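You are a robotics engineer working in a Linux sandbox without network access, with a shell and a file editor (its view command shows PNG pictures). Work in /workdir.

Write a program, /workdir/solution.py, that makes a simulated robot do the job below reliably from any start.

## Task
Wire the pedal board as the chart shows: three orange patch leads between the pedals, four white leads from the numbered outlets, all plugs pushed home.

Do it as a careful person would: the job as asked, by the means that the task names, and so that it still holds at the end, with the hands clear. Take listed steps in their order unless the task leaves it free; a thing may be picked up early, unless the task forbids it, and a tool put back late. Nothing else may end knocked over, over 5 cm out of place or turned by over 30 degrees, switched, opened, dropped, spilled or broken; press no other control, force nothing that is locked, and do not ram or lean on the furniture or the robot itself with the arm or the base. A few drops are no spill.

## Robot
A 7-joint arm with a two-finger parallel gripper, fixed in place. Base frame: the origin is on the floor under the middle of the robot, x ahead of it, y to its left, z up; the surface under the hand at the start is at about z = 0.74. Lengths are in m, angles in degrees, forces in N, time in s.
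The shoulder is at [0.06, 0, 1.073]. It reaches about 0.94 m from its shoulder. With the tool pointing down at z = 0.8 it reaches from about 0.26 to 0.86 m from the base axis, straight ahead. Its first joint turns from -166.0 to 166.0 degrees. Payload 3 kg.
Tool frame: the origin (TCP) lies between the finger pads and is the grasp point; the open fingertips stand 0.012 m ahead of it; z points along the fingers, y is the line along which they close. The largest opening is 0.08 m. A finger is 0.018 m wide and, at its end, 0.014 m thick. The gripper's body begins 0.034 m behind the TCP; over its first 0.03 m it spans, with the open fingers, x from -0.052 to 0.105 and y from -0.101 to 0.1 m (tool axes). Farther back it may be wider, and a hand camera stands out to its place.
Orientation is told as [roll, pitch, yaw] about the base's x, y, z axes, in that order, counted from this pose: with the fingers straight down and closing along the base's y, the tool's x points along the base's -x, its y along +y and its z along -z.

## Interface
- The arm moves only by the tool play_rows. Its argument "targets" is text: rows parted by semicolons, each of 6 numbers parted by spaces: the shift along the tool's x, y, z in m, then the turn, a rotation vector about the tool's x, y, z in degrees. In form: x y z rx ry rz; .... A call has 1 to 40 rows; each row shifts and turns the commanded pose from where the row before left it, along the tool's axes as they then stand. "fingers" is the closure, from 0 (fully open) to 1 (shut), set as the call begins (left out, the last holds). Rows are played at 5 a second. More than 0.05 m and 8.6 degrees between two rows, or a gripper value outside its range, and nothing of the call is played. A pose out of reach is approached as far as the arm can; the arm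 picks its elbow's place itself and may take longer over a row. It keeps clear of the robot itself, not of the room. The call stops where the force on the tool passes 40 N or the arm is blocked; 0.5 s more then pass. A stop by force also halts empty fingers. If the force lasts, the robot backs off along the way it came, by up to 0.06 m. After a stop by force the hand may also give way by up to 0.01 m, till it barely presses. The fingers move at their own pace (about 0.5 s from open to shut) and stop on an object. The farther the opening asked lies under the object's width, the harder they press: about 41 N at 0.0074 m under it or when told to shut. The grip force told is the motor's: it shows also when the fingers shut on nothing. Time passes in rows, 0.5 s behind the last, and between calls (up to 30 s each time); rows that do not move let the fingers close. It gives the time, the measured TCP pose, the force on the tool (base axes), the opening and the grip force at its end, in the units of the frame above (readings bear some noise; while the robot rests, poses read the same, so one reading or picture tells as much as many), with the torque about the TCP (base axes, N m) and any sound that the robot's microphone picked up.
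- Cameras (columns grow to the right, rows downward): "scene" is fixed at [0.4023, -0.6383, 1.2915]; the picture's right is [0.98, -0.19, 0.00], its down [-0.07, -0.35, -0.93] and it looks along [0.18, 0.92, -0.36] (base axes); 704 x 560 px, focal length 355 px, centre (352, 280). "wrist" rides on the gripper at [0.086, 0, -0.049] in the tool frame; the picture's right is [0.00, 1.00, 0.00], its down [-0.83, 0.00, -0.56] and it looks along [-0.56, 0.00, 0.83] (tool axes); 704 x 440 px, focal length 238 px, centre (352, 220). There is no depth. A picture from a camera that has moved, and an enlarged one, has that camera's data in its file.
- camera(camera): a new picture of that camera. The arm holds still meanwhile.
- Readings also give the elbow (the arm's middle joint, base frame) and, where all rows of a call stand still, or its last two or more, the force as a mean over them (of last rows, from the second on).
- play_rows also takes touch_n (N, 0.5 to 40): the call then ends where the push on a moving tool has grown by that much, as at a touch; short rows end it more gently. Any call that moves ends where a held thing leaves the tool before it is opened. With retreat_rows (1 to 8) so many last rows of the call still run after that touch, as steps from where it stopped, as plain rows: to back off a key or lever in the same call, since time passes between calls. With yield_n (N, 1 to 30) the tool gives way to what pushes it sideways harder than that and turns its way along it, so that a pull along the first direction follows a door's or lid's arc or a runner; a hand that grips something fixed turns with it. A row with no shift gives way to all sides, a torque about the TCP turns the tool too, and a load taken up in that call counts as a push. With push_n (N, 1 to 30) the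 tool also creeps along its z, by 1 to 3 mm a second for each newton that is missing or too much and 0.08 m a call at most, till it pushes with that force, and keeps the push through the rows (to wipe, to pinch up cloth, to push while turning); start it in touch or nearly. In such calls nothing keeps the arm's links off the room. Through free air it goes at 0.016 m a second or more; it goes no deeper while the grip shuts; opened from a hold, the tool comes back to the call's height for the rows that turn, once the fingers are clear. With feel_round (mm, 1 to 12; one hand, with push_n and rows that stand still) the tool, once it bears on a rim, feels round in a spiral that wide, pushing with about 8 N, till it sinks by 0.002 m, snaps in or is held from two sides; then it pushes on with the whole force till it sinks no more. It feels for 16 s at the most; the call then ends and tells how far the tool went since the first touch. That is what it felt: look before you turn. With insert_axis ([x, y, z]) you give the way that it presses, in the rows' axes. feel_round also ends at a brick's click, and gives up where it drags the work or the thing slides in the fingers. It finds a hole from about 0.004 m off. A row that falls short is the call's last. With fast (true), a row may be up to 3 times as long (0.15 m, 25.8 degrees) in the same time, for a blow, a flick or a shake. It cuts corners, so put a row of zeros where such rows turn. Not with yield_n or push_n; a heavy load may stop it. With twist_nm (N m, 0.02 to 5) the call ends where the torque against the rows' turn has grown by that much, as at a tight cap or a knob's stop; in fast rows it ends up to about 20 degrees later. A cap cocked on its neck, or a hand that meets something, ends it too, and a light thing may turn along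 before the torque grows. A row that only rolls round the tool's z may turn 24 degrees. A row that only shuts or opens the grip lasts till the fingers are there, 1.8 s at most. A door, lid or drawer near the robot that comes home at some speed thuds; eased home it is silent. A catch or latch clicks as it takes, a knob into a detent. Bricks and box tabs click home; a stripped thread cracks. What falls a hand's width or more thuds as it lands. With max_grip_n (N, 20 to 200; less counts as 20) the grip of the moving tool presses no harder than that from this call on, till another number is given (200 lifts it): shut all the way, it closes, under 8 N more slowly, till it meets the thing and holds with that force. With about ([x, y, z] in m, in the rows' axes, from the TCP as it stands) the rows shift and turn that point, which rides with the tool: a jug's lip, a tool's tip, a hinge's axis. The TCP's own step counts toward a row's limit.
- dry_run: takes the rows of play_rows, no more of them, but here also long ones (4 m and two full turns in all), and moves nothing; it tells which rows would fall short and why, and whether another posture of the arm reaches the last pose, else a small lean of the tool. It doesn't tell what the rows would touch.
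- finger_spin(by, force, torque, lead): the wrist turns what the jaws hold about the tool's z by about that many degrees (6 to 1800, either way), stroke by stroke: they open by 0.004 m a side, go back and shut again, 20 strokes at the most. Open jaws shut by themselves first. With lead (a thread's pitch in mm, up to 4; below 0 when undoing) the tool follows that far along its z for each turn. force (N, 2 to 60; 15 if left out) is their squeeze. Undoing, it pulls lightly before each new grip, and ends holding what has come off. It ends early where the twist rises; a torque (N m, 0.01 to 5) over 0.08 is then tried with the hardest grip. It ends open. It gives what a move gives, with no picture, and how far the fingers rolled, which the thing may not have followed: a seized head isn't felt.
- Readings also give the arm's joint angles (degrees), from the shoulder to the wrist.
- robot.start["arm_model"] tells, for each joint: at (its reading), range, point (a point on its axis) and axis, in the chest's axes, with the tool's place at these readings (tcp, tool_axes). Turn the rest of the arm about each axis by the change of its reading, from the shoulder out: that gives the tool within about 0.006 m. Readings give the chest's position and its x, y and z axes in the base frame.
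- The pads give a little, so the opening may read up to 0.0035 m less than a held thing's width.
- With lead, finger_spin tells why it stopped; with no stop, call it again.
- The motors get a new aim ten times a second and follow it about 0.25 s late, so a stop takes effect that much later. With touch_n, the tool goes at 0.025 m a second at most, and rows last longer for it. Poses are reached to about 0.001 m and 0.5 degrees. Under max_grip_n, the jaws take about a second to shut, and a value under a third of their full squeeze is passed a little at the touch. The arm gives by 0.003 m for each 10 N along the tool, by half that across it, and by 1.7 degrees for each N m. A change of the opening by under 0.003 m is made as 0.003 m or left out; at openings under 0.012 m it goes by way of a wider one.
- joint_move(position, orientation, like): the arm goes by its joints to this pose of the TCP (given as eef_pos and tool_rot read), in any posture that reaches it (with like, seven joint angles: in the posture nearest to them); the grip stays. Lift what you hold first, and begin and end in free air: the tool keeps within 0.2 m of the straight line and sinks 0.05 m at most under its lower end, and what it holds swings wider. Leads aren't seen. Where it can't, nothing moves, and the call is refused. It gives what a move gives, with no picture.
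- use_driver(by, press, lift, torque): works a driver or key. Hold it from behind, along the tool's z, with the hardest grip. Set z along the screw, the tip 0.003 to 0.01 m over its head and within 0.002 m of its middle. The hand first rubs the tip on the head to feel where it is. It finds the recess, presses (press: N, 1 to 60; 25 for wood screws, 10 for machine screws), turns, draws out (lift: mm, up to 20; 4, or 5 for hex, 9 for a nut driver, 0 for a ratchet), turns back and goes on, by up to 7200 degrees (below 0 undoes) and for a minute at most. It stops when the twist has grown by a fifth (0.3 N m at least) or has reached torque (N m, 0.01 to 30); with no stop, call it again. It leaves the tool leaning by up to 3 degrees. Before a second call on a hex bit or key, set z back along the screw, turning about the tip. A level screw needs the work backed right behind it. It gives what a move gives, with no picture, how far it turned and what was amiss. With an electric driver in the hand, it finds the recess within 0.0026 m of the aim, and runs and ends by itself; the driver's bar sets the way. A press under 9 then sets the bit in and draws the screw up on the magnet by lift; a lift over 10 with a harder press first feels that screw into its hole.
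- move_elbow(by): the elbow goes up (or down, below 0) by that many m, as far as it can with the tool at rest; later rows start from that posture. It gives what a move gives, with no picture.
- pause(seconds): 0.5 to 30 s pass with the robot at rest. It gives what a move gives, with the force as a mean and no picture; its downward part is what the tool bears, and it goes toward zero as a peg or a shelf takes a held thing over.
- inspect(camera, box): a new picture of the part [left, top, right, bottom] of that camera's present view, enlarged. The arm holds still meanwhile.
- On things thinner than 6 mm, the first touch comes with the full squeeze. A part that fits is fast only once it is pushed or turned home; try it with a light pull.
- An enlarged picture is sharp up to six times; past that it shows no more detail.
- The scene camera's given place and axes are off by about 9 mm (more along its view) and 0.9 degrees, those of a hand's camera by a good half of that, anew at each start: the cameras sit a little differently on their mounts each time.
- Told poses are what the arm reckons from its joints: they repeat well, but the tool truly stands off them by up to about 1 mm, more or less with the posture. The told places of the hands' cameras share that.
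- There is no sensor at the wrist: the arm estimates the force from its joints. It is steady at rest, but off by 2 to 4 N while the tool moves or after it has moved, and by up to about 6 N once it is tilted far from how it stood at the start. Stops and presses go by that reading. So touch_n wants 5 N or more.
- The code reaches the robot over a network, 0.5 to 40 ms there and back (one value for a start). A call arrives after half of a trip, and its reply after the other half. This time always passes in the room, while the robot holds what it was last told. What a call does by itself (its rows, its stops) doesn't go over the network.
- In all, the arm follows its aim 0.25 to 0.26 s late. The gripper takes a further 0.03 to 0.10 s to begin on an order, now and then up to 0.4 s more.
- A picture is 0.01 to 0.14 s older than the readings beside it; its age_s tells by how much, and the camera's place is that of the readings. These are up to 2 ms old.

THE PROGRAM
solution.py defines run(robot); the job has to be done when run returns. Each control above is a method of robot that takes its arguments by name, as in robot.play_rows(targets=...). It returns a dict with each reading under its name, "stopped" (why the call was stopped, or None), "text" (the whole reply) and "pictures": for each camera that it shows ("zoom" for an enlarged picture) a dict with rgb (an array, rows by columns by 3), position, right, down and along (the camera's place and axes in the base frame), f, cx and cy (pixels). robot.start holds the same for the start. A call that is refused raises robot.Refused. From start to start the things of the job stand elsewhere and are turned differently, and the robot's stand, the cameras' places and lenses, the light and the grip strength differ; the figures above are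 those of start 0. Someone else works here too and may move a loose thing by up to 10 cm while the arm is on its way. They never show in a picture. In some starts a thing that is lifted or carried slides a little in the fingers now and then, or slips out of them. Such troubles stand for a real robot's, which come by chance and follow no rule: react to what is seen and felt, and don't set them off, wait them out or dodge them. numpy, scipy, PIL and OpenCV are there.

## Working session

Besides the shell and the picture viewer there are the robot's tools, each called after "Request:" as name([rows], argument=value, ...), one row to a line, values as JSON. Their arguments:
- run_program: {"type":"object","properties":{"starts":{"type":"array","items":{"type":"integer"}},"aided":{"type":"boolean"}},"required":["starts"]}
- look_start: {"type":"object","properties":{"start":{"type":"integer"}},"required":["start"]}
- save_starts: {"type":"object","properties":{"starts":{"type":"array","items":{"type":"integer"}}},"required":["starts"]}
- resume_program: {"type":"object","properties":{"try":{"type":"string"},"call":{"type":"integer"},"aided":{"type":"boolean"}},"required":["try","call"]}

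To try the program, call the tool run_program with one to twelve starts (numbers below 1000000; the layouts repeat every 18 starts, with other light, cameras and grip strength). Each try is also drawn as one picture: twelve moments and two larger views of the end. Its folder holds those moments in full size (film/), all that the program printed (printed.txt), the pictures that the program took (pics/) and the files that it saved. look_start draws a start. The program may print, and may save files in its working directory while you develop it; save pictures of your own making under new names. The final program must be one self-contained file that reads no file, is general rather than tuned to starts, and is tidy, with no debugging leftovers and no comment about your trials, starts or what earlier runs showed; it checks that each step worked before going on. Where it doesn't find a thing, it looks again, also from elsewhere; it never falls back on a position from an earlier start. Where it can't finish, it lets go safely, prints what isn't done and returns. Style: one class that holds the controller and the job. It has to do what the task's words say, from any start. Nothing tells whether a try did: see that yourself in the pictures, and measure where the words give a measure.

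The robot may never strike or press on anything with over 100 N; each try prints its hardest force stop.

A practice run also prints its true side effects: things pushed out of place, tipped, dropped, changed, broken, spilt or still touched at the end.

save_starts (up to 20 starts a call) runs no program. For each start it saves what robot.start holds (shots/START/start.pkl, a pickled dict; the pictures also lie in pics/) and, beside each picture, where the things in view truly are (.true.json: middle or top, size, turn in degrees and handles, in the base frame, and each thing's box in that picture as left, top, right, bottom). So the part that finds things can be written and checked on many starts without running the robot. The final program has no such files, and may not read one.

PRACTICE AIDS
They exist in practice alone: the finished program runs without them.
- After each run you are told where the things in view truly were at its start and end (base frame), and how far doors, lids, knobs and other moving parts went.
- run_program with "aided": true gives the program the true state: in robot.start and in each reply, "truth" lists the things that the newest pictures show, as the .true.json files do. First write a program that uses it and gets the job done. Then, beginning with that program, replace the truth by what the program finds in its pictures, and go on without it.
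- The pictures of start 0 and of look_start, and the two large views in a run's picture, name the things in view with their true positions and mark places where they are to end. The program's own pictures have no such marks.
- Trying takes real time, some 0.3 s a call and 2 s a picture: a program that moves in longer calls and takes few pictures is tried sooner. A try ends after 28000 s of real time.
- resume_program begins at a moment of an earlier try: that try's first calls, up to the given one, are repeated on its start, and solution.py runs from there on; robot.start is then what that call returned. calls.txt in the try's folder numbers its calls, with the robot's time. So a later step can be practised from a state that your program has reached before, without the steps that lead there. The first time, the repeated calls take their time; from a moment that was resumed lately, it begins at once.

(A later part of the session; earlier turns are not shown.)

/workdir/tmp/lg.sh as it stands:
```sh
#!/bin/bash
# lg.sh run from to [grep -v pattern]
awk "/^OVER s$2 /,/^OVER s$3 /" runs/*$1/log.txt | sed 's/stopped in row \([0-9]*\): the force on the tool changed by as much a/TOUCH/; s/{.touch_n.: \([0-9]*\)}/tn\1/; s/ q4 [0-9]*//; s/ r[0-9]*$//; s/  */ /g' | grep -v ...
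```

```bash
cd /workdir && grep -B12 'EXP [AB]' runs/018_start77/log.txt | grep push_in | sed 's/{.touch_n.: \([0-9]*\)}//; s/ q4 [0-9]*//; s/ r[0-9]*$//; s/  */ /g' | cut -c1-120 | awk 'NR%2'; grep -n 'OVER' runs/018_start92/log.txt | cut -c1-20 | sed -n '10,14p' | tr '\n' ' '; a=$(grep OVER runs/018_start92/log.txt | sed -n 11p | sed 's/OVER s\([0-9]*\).*/\1/'); b=$(grep OVER runs/018_start92/log.txt | sed -n 13p | sed 's/OVER s\([0-9]*\).*/\1/'); echo; tmp/lg.sh 018_start92 $a $b 'draw_out\|line_up\|get_cl'
```

```text
 shot 13 push_in
 [push_in] t51 n1 at [-206.5 -55.5 50.5] err [0.3 0.6 0.2] 0.2 F [-2. -1. -0.] gap 5.7
 [push_in] t53 n1 at [-207.7 -45.8 50.1] err [-0.9 -6.2 -0.2] 0.9 F [ 3. -21. 5.] gap 6.6 
 [push_in] t54 n1 at [-208. -42.3 50.1] err [-1.2 -5.7 -0.2] 0.9 F [ 2. -22. 4.] gap 6.6 
 [push_in] t56 n1 at [-207.7 -40.8 50.1] err [-1. -7.2 -0.2] 0.9 F [ 3. -25. 7.] gap 6.6 
 [push_in] t58 n1 at [-207.7 -37.7 50.4] err [-0.9 -7.1 0.1] 1.0 F [ 3. -26. 6.] gap 6.3 heard: snap
 [push_in] t87 n1 at [-206.5 -52.9 50.8] err [-1.1 -8.3 0.5] 0.9 F [ 6. -24. 7.] gap 6.3 
 [push_in] t88 n1 at [-207.3 -49.5 50.7] err [-0.6 -7.9 0.4] 0.9 F [ 7. -24. 9.] gap 6.3 
 [push_in] t90 n1 at [-208.1 -46.5 51. ] err [-0.2 -7.9 0.7] 0.9 F [ 6. -23. 7.] gap 6.3 
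 [push_in] t91 n1 at [-208.9 -42.8 50.9] err [-0.3 -7.2 0.6] 0.8 F [ 6. -22. 7.] gap 6.3 
 [push_in] t92 n1 at [-209.4 -39.6 50.8] err [-0.4 -7. 0.5] 0.8 F [ 7. -23. 7.] gap 6.3 
 [push_in] t94 n1 at [-210.6 -34.7 51. ] err [-0.9 -5.1 0.7] 0.6 F [ 4. -17. 6.] gap 6.3 
365:OVER s72 S5-pa(6 410:OVER s80 po(257, 481:OVER s90 po(261, 502:OVER s95 po(261, 539:OVER s103 S14-po 
OVER s80 po(257,-143,5.5|12 m0.98)-po(298,-133,5.5|12 m0.99):7 po(-309,-64,5.5|-0 m0.99)-po(-267,-66,5.5|1 m0.92):7 
STEP take po(-267,-66,5.5|1 m0.92) -> 6 cost 0.0 s83 cpu 1.8
 close po(-266,-66,5.5|-3 m1.00)
 plan cost 0.0 lean 0 skew 0 slide 0 open 19 back 12
 [take] t451 n3 at [-266.1 -67.4 77.6] err [-0.4 0.9 0.3] 0.5 F [-0. 4. -0.] gap 18.2
 lying po(-265,-66,4.0|-2,1 m0.58)
 plan cost 0.0 lean 0 skew 0 slide 0 open 19 back 12
 [land] t452 n2 at [-266.1 -67.4 62.6] err [-0.5 0.9 0.6] 0.7 F [0. 3. 0.] gap 18.2
 [land] t455 n2 at [-265.6 -67.3 12.7] err [-0. 1. 0.4] 0.7 F [-0. 2. 1.] gap 18.2 tn9
 [grip] t456 n1 at [-265.5 -67.4 12.5] err [0. 0.9 0.2] 0.5 F [-0. 2. 1.] gap 9.6
 take held(-1.0,-0.0,8.7 lean -0.8 m0.00) gap 9.6
 sight held(-1.5,-0.0,8.0 lean 0.3 m0.62) [-0.2, -0.0, 0.0]
 sight held(-1.5,-0.2,8.1 lean 0.4 m0.56) [-0.5, 0.4, 0.0]
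 lined ('held(-1.5,-0.1,8.1 lean 0.3 m0.62)', [-0.5, 0.4, 0.0])
 [feed] t478 n1 at [-51.4 -27.9 52. ] err [0.2 0.1 0.7] 0.4 F [-1. 0. 1.] gap 9.6 tn8
 [feed] t478 n1 at [-52.3 -19.7 51.1] err [-0.6 -2.6 0.3] 0.4 F [-1. -9. 5.] gap 9.6 tn11
 [press] t479 n1 at [-52.5 -17.2 51.1] err [-0.1 -5.8 0.3] 0.6 F [ 3. -20. 7.] gap 9.6 tn38
 [press] t480 n1 at [-52.4 -15.7 50.3] err [ 0.1 -7.3 -0.5] 0.8 F [ 3. -25. 8.] gap 9.6 tn38
 [press] t481 n1 at [-52.2 -14.9 49.9] err [ 0.2 -8.4 -0.9] 1.0 F [ 4. -29. 8.] gap 9.6 tn38
 [press] t482 n1 at [-52.1 -14.9 49.7] err [ 0.3 0.4 -1.1] 0.5 F [-1. 1. -3.] gap 9.6
 [push_in] t483 n1 at [-52.2 -15.1 49.9] err [ 0.2 0.2 -0.9] 0.7 F [-1. -1. 1.] gap 15.8
 [shove] t484 n2 at [-51.6 -43.1 50.7] err [-0.1 0.1 0.5] 0.4 F [-1. 2. 0.] gap 15.8
 seated 6 2.7
 [shove] t485 n1 at [-51.3 -41.8 50.5] err [0.2 0.5 0.3] 0.3 F [-1. 2. 0.] gap 15.8
 [shove] t487 n1 at [-51.2 -41.7 50.6] err [0.3 0.5 0.4] 0.3 F [-1. 2. 0.] gap 5.6
 [press] t488 n1 at [-52.9 -40.6 48.7] err [-1.7 -7.4 -1.5] 0.6 F [ 1. -22. 5.] gap 5.6 tn38
 [press] t489 n1 at [-53.3 -38.1 48.3] err [-0.4 -7.9 -1.9] 0.6 F [ 4. -22. 5.] gap 5.9 tn38
 [press] t490 n1 at [-53. -37.2 48. ] err [ 0.3 -10. -2.2] 0.9 F [ 6. -29. 6.] gap 6.3 tn38
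 [press] t491 n1 at [-53.8 -35.4 48.4] err [ -0.8 -11.2 -1.8] 0.9 F [ 5. -33. 8.] gap 6.6 tn38
 [press] t492 n1 at [-54.5 -33.2 49.1] err [ -0.8 -12. -1.1] 1.1 F [ 4. -4. 6.] gap 6.6 tn38 stopped in row 1: the force on the tool passed its limit at 
 [press] t492 n1 at [-54.1 -33.4 49.1] err [-0.4 0.3 -1.1] 0.3 F [ 0. -0. 2.] gap 6.6
 [shove] t493 n1 at [-53.4 -32.8 49. ] err [ 0.4 0.9 -1.2] 0.4 F [0. 2. 1.] gap 16.5
 [shove] t494 n2 at [-51.4 -42.4 48.5] err [ 0. 0.8 -1.7] 0.4 F [1. 5. 2.] gap 16.5
 seated 6 -0.1
 [shove] t496 n1 at [-51.8 -39.4 50.2] err [-0.4 0.1 0. ] 0.3 F [0. 3. 1.] gap 16.5
 [shove] t497 n1 at [-51.7 -39.1 50.6] err [-0.2 0.4 0.4] 0.3 F [-0. 2. 1.] gap 5.0
 [press] t498 n1 at [-53.1 -38.4 49.2] err [-1.4 -6.9 -1. ] 0.8 F [ 1. -18. 7.] gap 5.0 tn38
 [press] t499 n1 at [-54.4 -36.1 48.5] err [-1.2 -7.7 -1.7] 0.9 F [ 3. -20. 6.] gap 5.6 tn38
 [press] t500 n1 at [-54.6 -33.3 48.2] err [-0.3 -7.8 -2. ] 1.1 F [ 5. -23. 7.] gap 6.3 tn38
 [press] t501 n1 at [-54.6 -32.9 48.2] err [ 0. -10.4 -2. ] 1.3 F [ 6. -32. 10.] gap 6.3 tn38
 [press] t502 n1 at [-55. -31.9 49. ] err [ -0.4 -12.4 -1.2] 1.6 F [ 3. -4. 7.] gap 6.6 tn38 stopped in row 1: the force on the tool passed its limit at 
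 [press] t503 n1 at [-54.8 -32.2 48.8] err [-0.2 0.2 -1.4] 0.3 F [1. 2. 3.] gap 6.6
 [shove] t504 n1 at [-54.9 -32.2 48.8] err [-0.3 0.2 -1.4] 0.3 F [0. 2. 2.] gap 16.5
 push True NOT HOME filled
 [rise] t506 n2 at [-54.7 -32.3 98.4] err [-0.1 0.1 -1.6] 0.3 F [-1. 3. 0.] gap 16.5 tn6
 [rise] t507 n2 at [-54.8 -32.2 98.3] err [-0.2 0.2 -1.7] 0.3 F [-1. 3. 0.] gap 16.5
RESULT 6 True t 507 real 3009
BOARD moved [[-1.0, 7.2], [-1.2, 0.4]] [ 1.46 3.81 0. -0.82]
OVER s90 po(261,-144,5.5|13 m0.99)-po(302,-133,5.5|13 m0.98):8 po(-285,-81,5.5|59 m0.99)-S6:10 
SEATS s93 [6]
 [stands_out] t523 n6 at [-51.1 -40. 130.9] err [-0.1 0. 0.9] 0.3 F [-1. 3. -0.] gap 79.5
 seated 6 1.9
 [pull_out] t525 n3 at [-50.6 -14.9 109.7] err [0.4 0.2 0.5] 0.3 F [-0. 2. 2.] gap 16.8
 [land] t526 n2 at [-51.4 -15. 73.7] err [-0.4 0.2 0.5] 0.3 F [-0. 1. -0.] gap 16.8
 [land] t528 n1 at [-52. -14.7 60.3] err [-1. 0.4 11.1] 0.3 F [ 1. -0. 3.] gap 16.8 tn9 TOUCH
 [let_go] t528 n1 at [-50.4 -14.6 59.7] err [ 0.6 0.6 -0.6] 0.3 F [1. 1. 3.] gap 21.8
 [rise] t531 n1 at [-50.8 -14.5 98.9] err [ 0.2 0.7 -1.1] 0.3 F [1. 2. 0.] gap 21.8 tn6
 [rise] t532 n2 at [-50.8 -14.4 98.7] err [ 0.2 0.8 -1.3] 0.3 F [1. 2. 0.] gap 21.8
 pull 6 False
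CHECKED False
OVER s95 po(261,-143,5.5|14 m0.98)-po(302,-132,5.5|14 m0.99):8 po(-286,-81,5.5|60 m0.99)-S6:11 
```

```bash
cd /workdir && ls && wc -l src/*.py && cat src/00_head.py src/10_arm.py src/20_board.py src/25_chart.py
```

```text
__pycache__
build.sh
core.py
dev.py
devjob.py
ed.py
exp1.py
geo.py
mont.py
off.py
overs.py
pics
runs
shots
solution.py
src
start0
tmp
  138 src/00_head.py
  105 src/10_arm.py
  225 src/20_board.py
   57 src/25_chart.py
  109 src/30_fit.py
  263 src/40_leads.py
  346 src/50_grasp.py
  188 src/60_plug.py
  215 src/70_job.py
 1646 total
"""Wire the pedal board as its chart shows.

The sockets serve as a target to place the board and to calibrate the wrist camera.  All later work is
done in the board's frame: its origin is on the bench under the middle of the row of sockets, x runs to
the right along that row, y into the board and z up.  A heading of 0 points at the board.
"""
import collections
import functools
import itertools
from types import SimpleNamespace as Record

import cv2
import numpy as np
from scipy.optimize import least_squares
from scipy.spatial.transform import Rotation

UP = np.array([0.0, 0.0, 1.0])
INTO = np.array([0.0, 1.0, 0.0])
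ALONG = np.array([1.0, 0.0, 0.0])

# The board (m).
BENCH_Z = 0.74
SOCKET_Z = 0.0432
PEDAL_TOP = 0.0665
BOARD_HALF = 0.31
PEDAL_X = (-0.240, -0.132, 0.132, 0.240)
SOCKET_X = np.array([-273, -240, -207, -165, -132, -99, -51, -17, 17, 51, 99, 132, 165, 207, 240, 273]) / 1000
SOCKET_NAMES = ("FUZZ IN", "FUZZ 9V", "FUZZ OUT", "DRIVE IN", "DRIVE 9V", "DRIVE OUT", "outlet 1", "outlet 2",
                "outlet 3", "outlet 4", "CHORUS IN", "CHORUS 9V", "CHORUS OUT", "ECHO IN", "ECHO 9V", "ECHO OUT")
SOCKET_KINDS = tuple("patch" if name.endswith(("IN", "OUT")) else "power" for name in SOCKET_NAMES)
SOCKETS = np.column_stack([SOCKET_X, np.zeros(16), np.full(16, SOCKET_Z)])
CHART_AT = np.array([0.0, 0.17, 0.1])
CHART_TILT = 25

# The plugs (m): half, tip and boot are lengths from the middle of the body; the others are radii.
PLUGS = {"patch": Record(half=0.016, tip=0.046, boot=0.025, radius=0.0065, collar=0.0055, pin=0.0031, cord=0.0025),
         "power": Record(half=0.01325, tip=0.02275, boot=0.0225, radius=0.0055, collar=0.004, pin=0.0027, cord=0.0018)}
CORD_LENGTH = 0.36
STIFF_CORD = 0.018
SEATED_WITHIN = 0.0025
MAP_Z = 0.005

# The arm (m).
CAMERA_AT = np.array([0.086, 0.0, -0.049])
FINGER_AHEAD = 0.012
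FINGER_HALF_WIDTH = 0.009
FINGER_THICK = 0.014
FULL_OPENING = 0.08
MAX_STRETCH = 0.695
HEADINGS = (-75, 150)
LEANS = (-16, 36)
CARRY_Z = 0.075
SKIM = 0.014
PINCH = 0.014
OVERVIEW = np.array([0.0, -0.17, 0.4])
TOOL_DOWN = np.diag([-1.0, 1.0, -1.0])

MAX_SETBACKS = 30


def turn(axes, angles):
    return Rotation.from_euler(axes, angles, degrees=True).as_matrix()


def attitude(heading=0.0, lean=0.0, roll=0.0):
    """Tool axes in the board's frame: the camera trails the heading; lean points the fingers ahead."""
    return turn("ZYX", [heading, roll, lean]) @ turn("z", 90) @ TOOL_DOWN


def direction(heading):
    angle = np.radians(heading)
    return np.stack([-np.sin(angle), np.cos(angle), np.zeros_like(angle)], -1)


def heading_of(vector):
    return np.degrees(np.arctan2(-vector[..., 0], vector[..., 1]))


def unit(vector):
    return vector / np.linalg.norm(vector, axis=-1, keepdims=True)


def grid(*ranges):
    return np.stack(np.meshgrid(*ranges, indexing="ij"), -1).reshape(-1, len(ranges))


def wrap(angle):
    return (angle + 180) % 360 - 180


def ramp(value, low, high):
    return np.clip((value - low) / (high - low), 0, 1)


def project(view, points):
    """Pixels of points in a view; what lies behind the camera lands far outside the picture."""
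    local = (np.asarray(points) - view.at) @ view.axes
    depth = local[..., 2:]
    return np.where(depth > 0.01, local[..., :2] / np.maximum(depth, 0.01) * view.f + view.centre, -1e4)


def cast(view, pixels, point, normal):
    """Where the rays of pixels meet a plane."""
    pixels = np.asarray(pixels, float)
    rays = np.concatenate([(pixels - view.centre) / view.f, np.ones(pixels.shape[:-1] + (1,))], -1) @ view.axes.T
    return view.at + rays * (((point - view.at) @ normal) / (rays @ normal))[..., None]


def sample(image, pixels, outside=0):
    """Values of an image at fractional pixels of any shape."""
    flat = np.asarray(pixels, np.float32).reshape(-1, 2)
    count = len(flat)
    flat = np.pad(flat, ((0, -count % 1024), (0, 0))).reshape(-1, 1024, 2)
    values = cv2.remap(image, flat, None, cv2.INTER_LINEAR, borderValue=(outside,) * 4)
    return values.reshape((-1,) + image.shape[2:])[:count].reshape(np.shape(pixels)[:-1] + image.shape[2:])


def rectify(view, image, corner, across, down, size, outside=0):
    """A view's image laid on a plane: pixel (column, row) is at corner + column * across + row * down."""
    lens = np.array([[view.f, 0, view.centre[0]], [0, view.f, view.centre[1]], [0, 0, 1]])
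    plane = lens @ view.axes.T @ np.column_stack([across, down, corner - view.at])
    flat = cv2.warpPerspective(image, plane, size, flags=cv2.INTER_LINEAR | cv2.WARP_INVERSE_MAP,
                               borderValue=(outside,) * 4)
    depth = plane[2, 0] * np.arange(size[0]) + plane[2, 1] * np.arange(size[1])[:, None] + plane[2, 2]
    flat[depth < 0.01] = outside
    return flat


def peak(scores):
    """Fractional (column, row) and height of the maximum of a map; None if it lies on the rim."""
    row, column = np.unravel_index(scores.argmax(), scores.shape)
    if not (0 < row < scores.shape[0] - 1 and 0 < column < scores.shape[1] - 1):
        return None
    offsets = [0.5 * (a - c) / min(a - 2 * b + c, -1e-9)
               for a, b, c in (scores[row, column - 1:column + 2], scores[row - 1:row + 2, column])]
    return np.array([column, row]) + offsets, scores[row, column]


class PedalBoardJob:
    """Holds the controller, the perception and the job."""

    def __init__(self, robot):
        self.robot = robot
        self.reading = robot.start
        self.board = np.array([0.0, 0.0, BENCH_Z, 0.0])
        self.mount = np.zeros(6)
        self.aim = self.measured_in_base()
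        self.wires, self.leads, self.bench, self.names = [], [], None, None
        self.filled, self.home, self.traced, self.source = set(), set(), set(), None
        self.arches, self.wary, self.snapped = {}, False, False
        self.attempts, self.setbacks = collections.Counter(), 0
        self.shoulder = np.array(robot.start["chest position"]) + robot.start["arm_model"]["point"][0]

    # ------------------------------------------------------------------ moving

    def to_board(self, position, axes, board=None):
        board = self.board if board is None else board
        spin = turn("z", board[3])
        return (position - board[:3]) @ spin, spin.T @ axes

    def measured_in_base(self):
        return np.array(self.reading["eef_pos"]), turn("xyz", self.reading["tool_rot"]) @ TOOL_DOWN

    def pose(self):
        return self.to_board(*self.measured_in_base())

    def aimed(self):
        return self.to_board(*self.aim)

    def force(self):
        return np.array(self.reading["contact_force"]) @ turn("z", self.board[3])

    def rows_through(self, poses, step):
        position, axes = self.aimed()
        rows = []
        for goal, goal_axes in poses:
            spin = Rotation.from_matrix(axes.T @ goal_axes).as_rotvec()
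            count = int(max(np.linalg.norm(goal - position) / step, np.degrees(np.linalg.norm(spin)) / 8.4)) + 1
            for _ in range(count):
                rows.append(np.r_[(goal - position) @ axes / count, np.degrees(spin) / count])
                axes = axes @ Rotation.from_rotvec(spin / count).as_matrix()
            position = goal
        return rows

    def play(self, rows, goal, opening=None, **options):
        """Plays rows that end at the goal pose and tells whether they ran through."""
        if opening is not None:
            options["fingers"] = float(np.clip(1 - opening / FULL_OPENING, 0, 1))
        for first in range(0, len(rows), 40):
            text = "; ".join(" ".join(f"{value:.6f}" for value in row) for row in rows[first:first + 40])
            self.reading = self.robot.play_rows(targets=text, **options)
            reply = self.reading["text"]
            self.snapped |= "snap" in reply
            cut_short = bool(self.reading["stopped"]) or "out of reach" in reply
            if cut_short:
                break
        spin = turn("z", self.board[3])
        begin, self.aim = self.aim[0], (spin @ goal[0] + self.board[:3], spin @ goal[1])
        if "on the row's line" in reply:
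            line = self.aim[0] - begin
            share = (self.measured_in_base()[0] - begin) @ line / max(line @ line, 1e-12)
            self.aim = begin + share * line, self.aim[1]
        elif cut_short or "commanded pose is now" in reply:
            self.aim = self.measured_in_base()
        return not cut_short

    def move(self, *poses, step=0.048, **options):
        return self.play(self.rows_through(poses, step), poses[-1], **options)

    def travel(self, *poses, step=0.048, **options):
        """Moves through free air and comes to rest; an offset that is left then is taken into the aim."""
        arrived = self.play(self.rows_through(poses, step) + [np.zeros(6)], poses[-1], **options)
        position, axes = self.measured_in_base()
        if np.linalg.norm(self.force()) < 9 and (np.linalg.norm(position - self.aim[0]) > 0.0012
                                                 or np.linalg.norm(axes - self.aim[1]) > 0.02):
            self.aim = position, axes
        return arrived

    def ease(self, *poses):
        """Moves through free air, but by touch while a seated lead may have caught on the hand; tells whether none pulls."""
        if not self.wary:
            return self.travel(*poses, step=0.04)
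        return all(any(self.move(pose, touch_n=6) for _ in range(3)) for pose in poses) and self.travel(poses[-1])

    def set_opening(self, opening):
        return self.play([np.zeros(6)], self.aimed(), opening=opening)

    # ------------------------------------------------------------------ pictures

    def view_of(self, picture, board=None, mount=None):
        """A picture with its camera's place in the board's frame, set right by the mount's calibration."""
        mount = self.mount if mount is None else mount
        told = Rotation.from_matrix(np.column_stack([picture["right"], picture["down"], picture["along"]]))
        at, axes = self.to_board(picture["position"] + told.apply(mount[:3]),
                                 (told * Rotation.from_rotvec(mount[3:])).as_matrix(), board)
        return Record(rgb=np.ascontiguousarray(picture["rgb"]), at=at, axes=axes, f=picture["f"],
                      centre=np.array([picture["cx"], picture["cy"]]) - 0.5, picture=picture)

    def shoot(self, box=None):
        if box is None:
            return self.view_of(self.robot.camera(camera="wrist")["pictures"]["wrist"])
        return self.view_of(self.robot.inspect(camera="wrist", box=[int(v) for v in box])["pictures"]["zoom"])

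    # ------------------------------------------------------------------ finding the board

    @staticmethod
    def pedal_colours(rgb):
        """How red, yellow, blue and green each pixel is, with the picture's colour cast taken out."""
        image = cv2.GaussianBlur(rgb, (0, 0), 0.8).astype(np.float32)
        pixels = image[::4, ::4].reshape(-1, 3)
        light, top = pixels.mean(1), pixels.max(1)
        pale = (light > np.percentile(light, 60)) & (top < 250) & (pixels.min(1) > 0.55 * top)
        if pale.sum() > 50:
            image /= np.median(pixels[pale] / light[pale, None], 0)
        r, g, b = cv2.split(image + 6)
        return cv2.merge([ramp(r / np.maximum(g, b), 1.6, 2.2) * ramp(b / g, 0.6, 0.8),
                          ramp(np.minimum(r, 1.25 * g) / b, 1.7, 2.3) * ramp(g / r, 0.62, 0.72),
                          ramp(b / r, 1.9, 2.6) * ramp(b / g, 1.3, 1.5),
                          ramp(g / np.maximum(r, b), 1.2, 1.45)])

    def place_by_colours(self, views):
        """Moves the board's frame to the best row of red, yellow, blue and green; tells whether there is one."""
        reach, cell = 1.1, 0.008
        side = int(2 * reach / cell)
        corner = np.array([-reach, -reach, SOCKET_Z])
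        colours = np.max([rectify(view, self.pedal_colours(view.rgb), corner, cell * ALONG, cell * INTO, (side, side))
                          for view in views], 0)
        colours = cv2.split(cv2.GaussianBlur(colours, (0, 0), 0.028 / cell) + np.float32(0.03))
        best = (-1.0,)
        for spin in range(0, 360, 4):
            match = 1.0
            for colour, x in zip(colours, PEDAL_X):
                shift = turn("z", spin) @ [x, 0.042, 0] / cell
                match = match * cv2.warpAffine(colour, np.array([[1, 0, -shift[0]], [0, 1, -shift[1]]]), (side, side))
            row, column = np.unravel_index(match.argmax(), match.shape)
            best = max(best, (match[row, column] ** 0.25, column * cell - reach, row * cell - reach, spin))
        if best[0] > 0.4:
            self.shift_board(best[1], best[2], 0, best[3])
        return best[0] > 0.4

    def place_by_pedals(self, view):
        """Moves the board's frame to where the pedals' outlines fit their colours in a view; tells whether they do."""
        colours = cv2.split(cv2.morphologyEx(self.pedal_colours(view.rgb), cv2.MORPH_CLOSE, np.ones((9, 9))))
        across, deep = np.linspace(-0.042, 0.042, 4), np.linspace(0.005, 0.106, 4)
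        inside = np.vstack([grid(across, deep, [PEDAL_TOP]), grid(across, [0], [0.031])])
        best = np.zeros(3)
        for step, count, blur in ((0.012, 12, 5), (0.003, 5, 2), (0.001, 3, 1.5)):
            offsets = best + grid(*[np.arange(-count, count + 1)] * 3) * [step, step, step / 0.24]
            shift, spin = offsets[:, :1] + 1j * offsets[:, 1:2], np.exp(1j * offsets[:, 2:])
            match = 0
            for colour, x in zip(colours, PEDAL_X):
                outside = np.vstack([grid(across, [0.118], [PEDAL_TOP]), grid(across, [0], [0.015]),
                                     grid([0.054 * np.sign(x)], deep, [PEDAL_TOP])])
                for points, sign in ((inside, 1), (outside, -1)):
                    flat = shift + spin * (x + points[:, 0] + 1j * points[:, 1])
                    spots = np.stack(np.broadcast_arrays(flat.real, flat.imag, points[:, 2]), -1)
                    match = match + sign * sample(cv2.GaussianBlur(colour, (0, 0), blur), project(view, spots)).mean(1) / 4
            best = offsets[match.argmax()]
        if match.max() > 0.25:
            self.shift_board(best[0], best[1], 0, np.degrees(best[2]))
        return match.max() > 0.25

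    def shift_board(self, x, y, z, spin):
        self.board = self.board + np.r_[turn("z", self.board[3]) @ [x, y, z], spin]

    @staticmethod
    def socket_match(face, kind, cell, blur):
        """Correlation of a rectified face with the rings of a socket, for each pixel as the middle."""
        half = int(0.0052 / cell)
        radius = np.hypot(*np.mgrid[-2 * half:2 * half + 1, -2 * half:2 * half + 1]) * cell
        if kind == "patch":
            rings = np.select([radius < 0.0033, radius < 0.0062], [0.1, 1.0], 0.5)
        else:
            rings = np.select([radius < 0.0029, radius < 0.0042, radius < 0.0056], [0.1, 1.0, 0.1], 0.7)
        rings = cv2.GaussianBlur(rings.astype(np.float32), (0, 0), blur / cell)[half:-half, half:-half]
        disc = (radius[half:-half, half:-half] <= 0.0052).astype(np.float32)
        rings = (rings - np.average(rings, weights=disc)) * disc
        grey = face.min(2).astype(np.float32)
        mean = cv2.filter2D(grey, -1, disc / disc.sum())
        spread = np.maximum(cv2.filter2D(grey * grey, -1, disc / disc.sum()) - mean * mean, 0) + 9
        return cv2.filter2D(grey, -1, rings / np.linalg.norm(rings)) / np.sqrt(spread * disc.sum())

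    def place_by_sockets(self, view):
        """Moves the board's frame to where the whole row of sockets fits a view; returns the mean match."""
        cell, corner = 0.0006, np.array([-0.33, 0, SOCKET_Z + 0.05])
        face = rectify(view, view.rgb, corner, cell * ALONG, -cell * UP, (1100, 166))
        maps = {kind: cv2.dilate(self.socket_match(face, kind, cell, 0.0009), np.ones((3, 3)))
                for kind in ("patch", "power")}
        best = (-1.0,)
        y, z, x = np.meshgrid(np.arange(-0.03, 0.031, 0.002), np.arange(-0.008, 0.009, 0.004),
                              np.arange(-0.016, 0.017, 0.001))
        shifts = np.column_stack([x.ravel(), y.ravel(), z.ravel()])
        for spin in np.arange(-5, 5.1, 0.4):
            match = 0
            for socket, kind in zip(SOCKETS @ turn("z", spin).T, SOCKET_KINDS):
                rays = socket + shifts - view.at
                spots = view.at - corner - rays * (view.at[1] / rays[:, 1:2])
                match = match + sample(maps[kind], spots[:, [0, 2]] * [1 / cell, -1 / cell]) / 16
            best = max(best, (match.max(), *shifts[match.argmax()], spin))
        if best[0] > 0.5:
            self.shift_board(*best[1:])
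        return best[0]

    def spot_socket(self, view, index, within):
        """The pixel of an empty socket's middle, if it shows within that distance of where it is expected."""
        pixel = project(view, SOCKETS[index])
        grain = np.linalg.norm(SOCKETS[index] - view.at) / view.f
        if grain > 0.0017 or (pixel < 12).any() or (pixel > np.array(view.rgb.shape[1::-1]) - 12).any():
            return None
        cell = 0.00025
        rim, half = int(0.0055 / cell), int((within + 0.0055) / cell)
        corner = SOCKETS[index] + half * cell * (UP - ALONG)
        face = rectify(view, view.rgb, corner, cell * ALONG, -cell * UP, (2 * half + 1,) * 2)
        found = peak(self.socket_match(face, SOCKET_KINDS[index], cell, 0.0003 + 0.4 * grain)[rim:-rim, rim:-rim])
        if found is None or found[1] < 0.62:
            return None
        column, row = (found[0] + rim) * cell
        return project(view, corner + column * ALONG - row * UP)

    def adjust(self, pictures, within):
        """Fits the board's place and the camera's mount to the sockets; returns their number and the misfit."""
        sightings = []
        for picture in pictures:
            view = self.view_of(picture)
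            spots = {index: self.spot_socket(view, index, within) for index in range(16)}
            spots = {index: pixel for index, pixel in spots.items() if pixel is not None}
            if spots:
                sightings.append((picture, SOCKETS[list(spots)], np.array(list(spots.values()))))
        count = sum(len(points) for _, points, _ in sightings)
        if count < 6:
            return count, np.inf

        def misfit(values):
            parts = [(project(self.view_of(picture, values[:4], values[4:]), points) - pixels).ravel()
                     * 240 / picture["f"] for picture, points, pixels in sightings]
            priors = np.r_[(values[2] - BENCH_Z) / 0.004, values[4:7] / 0.006, values[7:] / 0.01]
            return np.concatenate(parts + [0.15 * priors])

        fit = least_squares(misfit, np.r_[self.board, self.mount], loss="soft_l1", f_scale=0.3,
                            x_scale=[0.001] * 3 + [0.1] + [0.001] * 6, max_nfev=30)
        self.board, self.mount = fit.x[:4], fit.x[4:]
        return count, np.median(np.abs(fit.fun[:2 * count]))

    def spot_board(self):
        """Places the board roughly by its colours, looking about with the hand until they show."""
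        pictures = self.robot.start["pictures"]
        position, axes = self.aimed()
        for swing in (None, 25, -25, 50, -50, -75, -100):
            if swing is not None:
                spin = turn("z", swing)
                self.move((spin @ position * [1, 1, 0] + 0.36 * UP, spin @ axes))
                pictures = {name: self.robot.camera(camera=name)["pictures"][name] for name in ("wrist", "scene")}
            if self.place_by_colours([self.view_of(picture) for picture in pictures.values()]):
                return True
        return False

    def survey_board(self):
        """Places the board exactly and calibrates the camera from views that are turned against each other."""
        if not self.spot_board():
            return False
        self.look_down(OVERVIEW, -22, opening=0.02)
        above = self.shoot().picture
        self.place_by_pedals(self.view_of(above))
        for back, height in ((0.18, 0.17), (0.16, 0.15), (0.2, 0.2)):
            self.travel((np.array([0, -back, height]), attitude(0, 15)), opening=FULL_OPENING)
            picture = self.shoot().picture
            if self.place_by_sockets(self.view_of(picture)) > 0.5 and self.adjust([picture], 0.003)[1] < 0.4:
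                break
        else:
            return False
        pictures = [picture]
        for x, y, z, heading, lean, roll in ((-0.07, -0.11, 0.12, -32, 14, -10), (0, -0.09, 0.17, 0, -18, 0),
                                             (0.07, -0.11, 0.12, 32, 14, 10), (0, -0.12, 0.12, 0, 0, 0)):
            self.travel((np.array([x, y, z]), attitude(heading, lean, roll)))
            self.travel(self.aimed())
            pictures.append(self.shoot_at(SOCKETS[7:9].mean(0), 1.7).picture)
            self.adjust(pictures, 0.007)
        count, misfit = self.adjust(pictures, 0.002)
        self.names = [self.name_patch(self.view_of(above), x, 0) for x in PEDAL_X[::3]]
        return count >= 24 and misfit < 0.3

    @staticmethod
    def name_patch(view, x, margin):
        """The part of a pedal's top that bears its name, with a margin of some millimetres."""
        corner = np.array([x - 0.042 - margin / 1000, 0.034 + margin / 1000, PEDAL_TOP])
        patch = rectify(view, view.rgb, corner, 0.0005 * ALONG, -0.0005 * INTO, (168 + 4 * margin, 64 + 4 * margin))
        return cv2.GaussianBlur(patch.astype(np.float32), (0, 0), 1.5)

    def name_shifts(self, view):
        """How far the names of the two outer pedals lie from their places; None if they don't show near them."""
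        shifts = []
        for x, name in zip(PEDAL_X[::3], self.names):
            found = peak(cv2.matchTemplate(self.name_patch(view, x, 20), name, cv2.TM_CCOEFF_NORMED))
            if found is None or found[1] < 0.6:
                return None
            shifts.append((found[0] - 40) * [0.0005, -0.0005])
        return np.array(shifts)

    def follow_board(self, picture):
        """Moves the board's frame along with the board in a picture from above; tells whether it has stayed."""
        shifts = self.name_shifts(self.view_of(picture))
        if shifts is not None and np.abs(shifts).max() < 0.0028:
            return True
        if shifts is None:
            self.place_by_pedals(self.view_of(picture))
        for _ in range(2):
            shifts = self.name_shifts(self.view_of(picture))
            if shifts is not None:
                self.shift_board(*shifts.mean(0), 0, np.degrees((shifts[1, 1] - shifts[0, 1]) / (2 * PEDAL_X[3])))
        return False

    def shoot_at(self, point, zoom):
        """An enlarged picture round a point."""
        lens = self.robot.start["pictures"]["wrist"]
        size = np.array(lens["rgb"].shape[1::-1])
        view = self.hand_view(*self.pose())
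        half = size / zoom / 2
        middle = np.clip(project(view, point), half, size - half)
        return self.shoot(np.r_[middle - half, middle + half].round())

    def hand_view(self, position, axes):
        """The wrist camera's whole view, without a picture, for a pose of the tool."""
        lens = self.robot.start["pictures"]["wrist"]
        told = turn("y", -34.2) @ turn("z", 90)
        return Record(at=position + axes @ (CAMERA_AT + told @ self.mount[:3]), f=lens["f"],
                      axes=axes @ told @ Rotation.from_rotvec(self.mount[3:]).as_matrix(),
                      centre=np.array([lens["cx"], lens["cy"]]) - 0.5)


    # ------------------------------------------------------------------ reading the chart

    def chart_dots(self, sheet):
        """The pixels of the sockets' dots on the rectified chart, from its four coloured boxes; None if they don't show."""
        candidates = []
        for colour in cv2.split(self.pedal_colours(sheet[:2 * len(sheet) // 3])):
            mask = cv2.morphologyEx((colour > 0.3).astype(np.uint8), cv2.MORPH_OPEN, np.ones((3, 3)))
            boxes = cv2.connectedComponentsWithStats(mask)[2][1:]
            candidates.append([(left + width / 2, top + height) for left, top, width, height, area in boxes
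                               if area > 3000 and width < 180 and height < 180])
        for feet in itertools.product(*candidates):
            run, middle = np.polyfit(PEDAL_X, feet, 1)
            if run[0] > 700 and np.abs(middle + np.outer(PEDAL_X, run) - feet).max() < 7:
                return middle + np.outer(SOCKET_X, run)
        return None

    def chart_wires(self, view):
        """The pairs of sockets that the chart's lines join; None unless they make three patch and four power wires."""
        cell, down = 0.0005, turn("x", -CHART_TILT) @ -UP
        sheet = rectify(view, view.rgb, CHART_AT - 0.28 * ALONG - 0.2 * down, cell * ALONG, cell * down, (1120, 560))
        dots = self.chart_dots(sheet)
        if dots is None:
            return None
        image = np.log(cv2.GaussianBlur(sheet, (0, 0), 1).astype(np.float32) + 8)
        red, _, blue = cv2.split(cv2.morphologyEx(image, cv2.MORPH_BLACKHAT, np.ones((25, 25))))
        orange = (blue - red > 0.45).astype(np.uint8)
        outlined = (red > 0.2).astype(np.uint8) & ~cv2.dilate(orange, np.ones((5, 5)))
        orange, outlined = (cv2.dilate(ink, np.ones((15, 13))) for ink in (orange, outlined))
        wires = []
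        for kind, count, ink in (("patch", 3, orange), ("power", 4, outlined)):
            corners = {}
            for index in range(16):
                drops = dots[index] + np.arange(8, 320)[:, None] * grid(np.linspace(-0.06, 0.06, 9), [1])[:, None]
                depths = np.array([np.convolve(line, np.ones(10))[9:].argmin() for line in sample(ink, drops)])
                if SOCKET_KINDS[index] == kind and depths.max() > 25:
                    corners[index] = drops[depths > depths.max() - 5, depths.max() - 14].mean(0)
            joined = [(one, other) for one, other in itertools.combinations(corners, 2)
                      if abs(corners[one][1] - dots[one, 1] - corners[other][1] + dots[other, 1]) < 16
                      and sample(orange | outlined, np.linspace(corners[one], corners[other], 300))[10:-10].all()]
            if len(joined) != count or len(set(np.ravel(joined))) != 2 * count:
                return None
            wires += joined
        return wires

    def read_chart(self):
        """Reads the wires off the chart, from one place after another until two readings agree."""
        readings = []
        for x, y, z in ((0, -0.05, 0.33), (0.04, -0.03, 0.3), (-0.04, -0.03, 0.3), (0, 0, 0.36), (0, -0.1, 0.27)):
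            self.travel((np.array([x, y, z]), attitude(0, 38)), opening=0.02)
            wires = self.chart_wires(self.shoot_at(CHART_AT + [0, 0.02, 0.04], 1.8))
            if wires is not None and wires in readings:
                self.wires = wires
                return True
            readings.append(wires)
        self.wires = next(filter(None, readings), [])
        return bool(self.wires)
```

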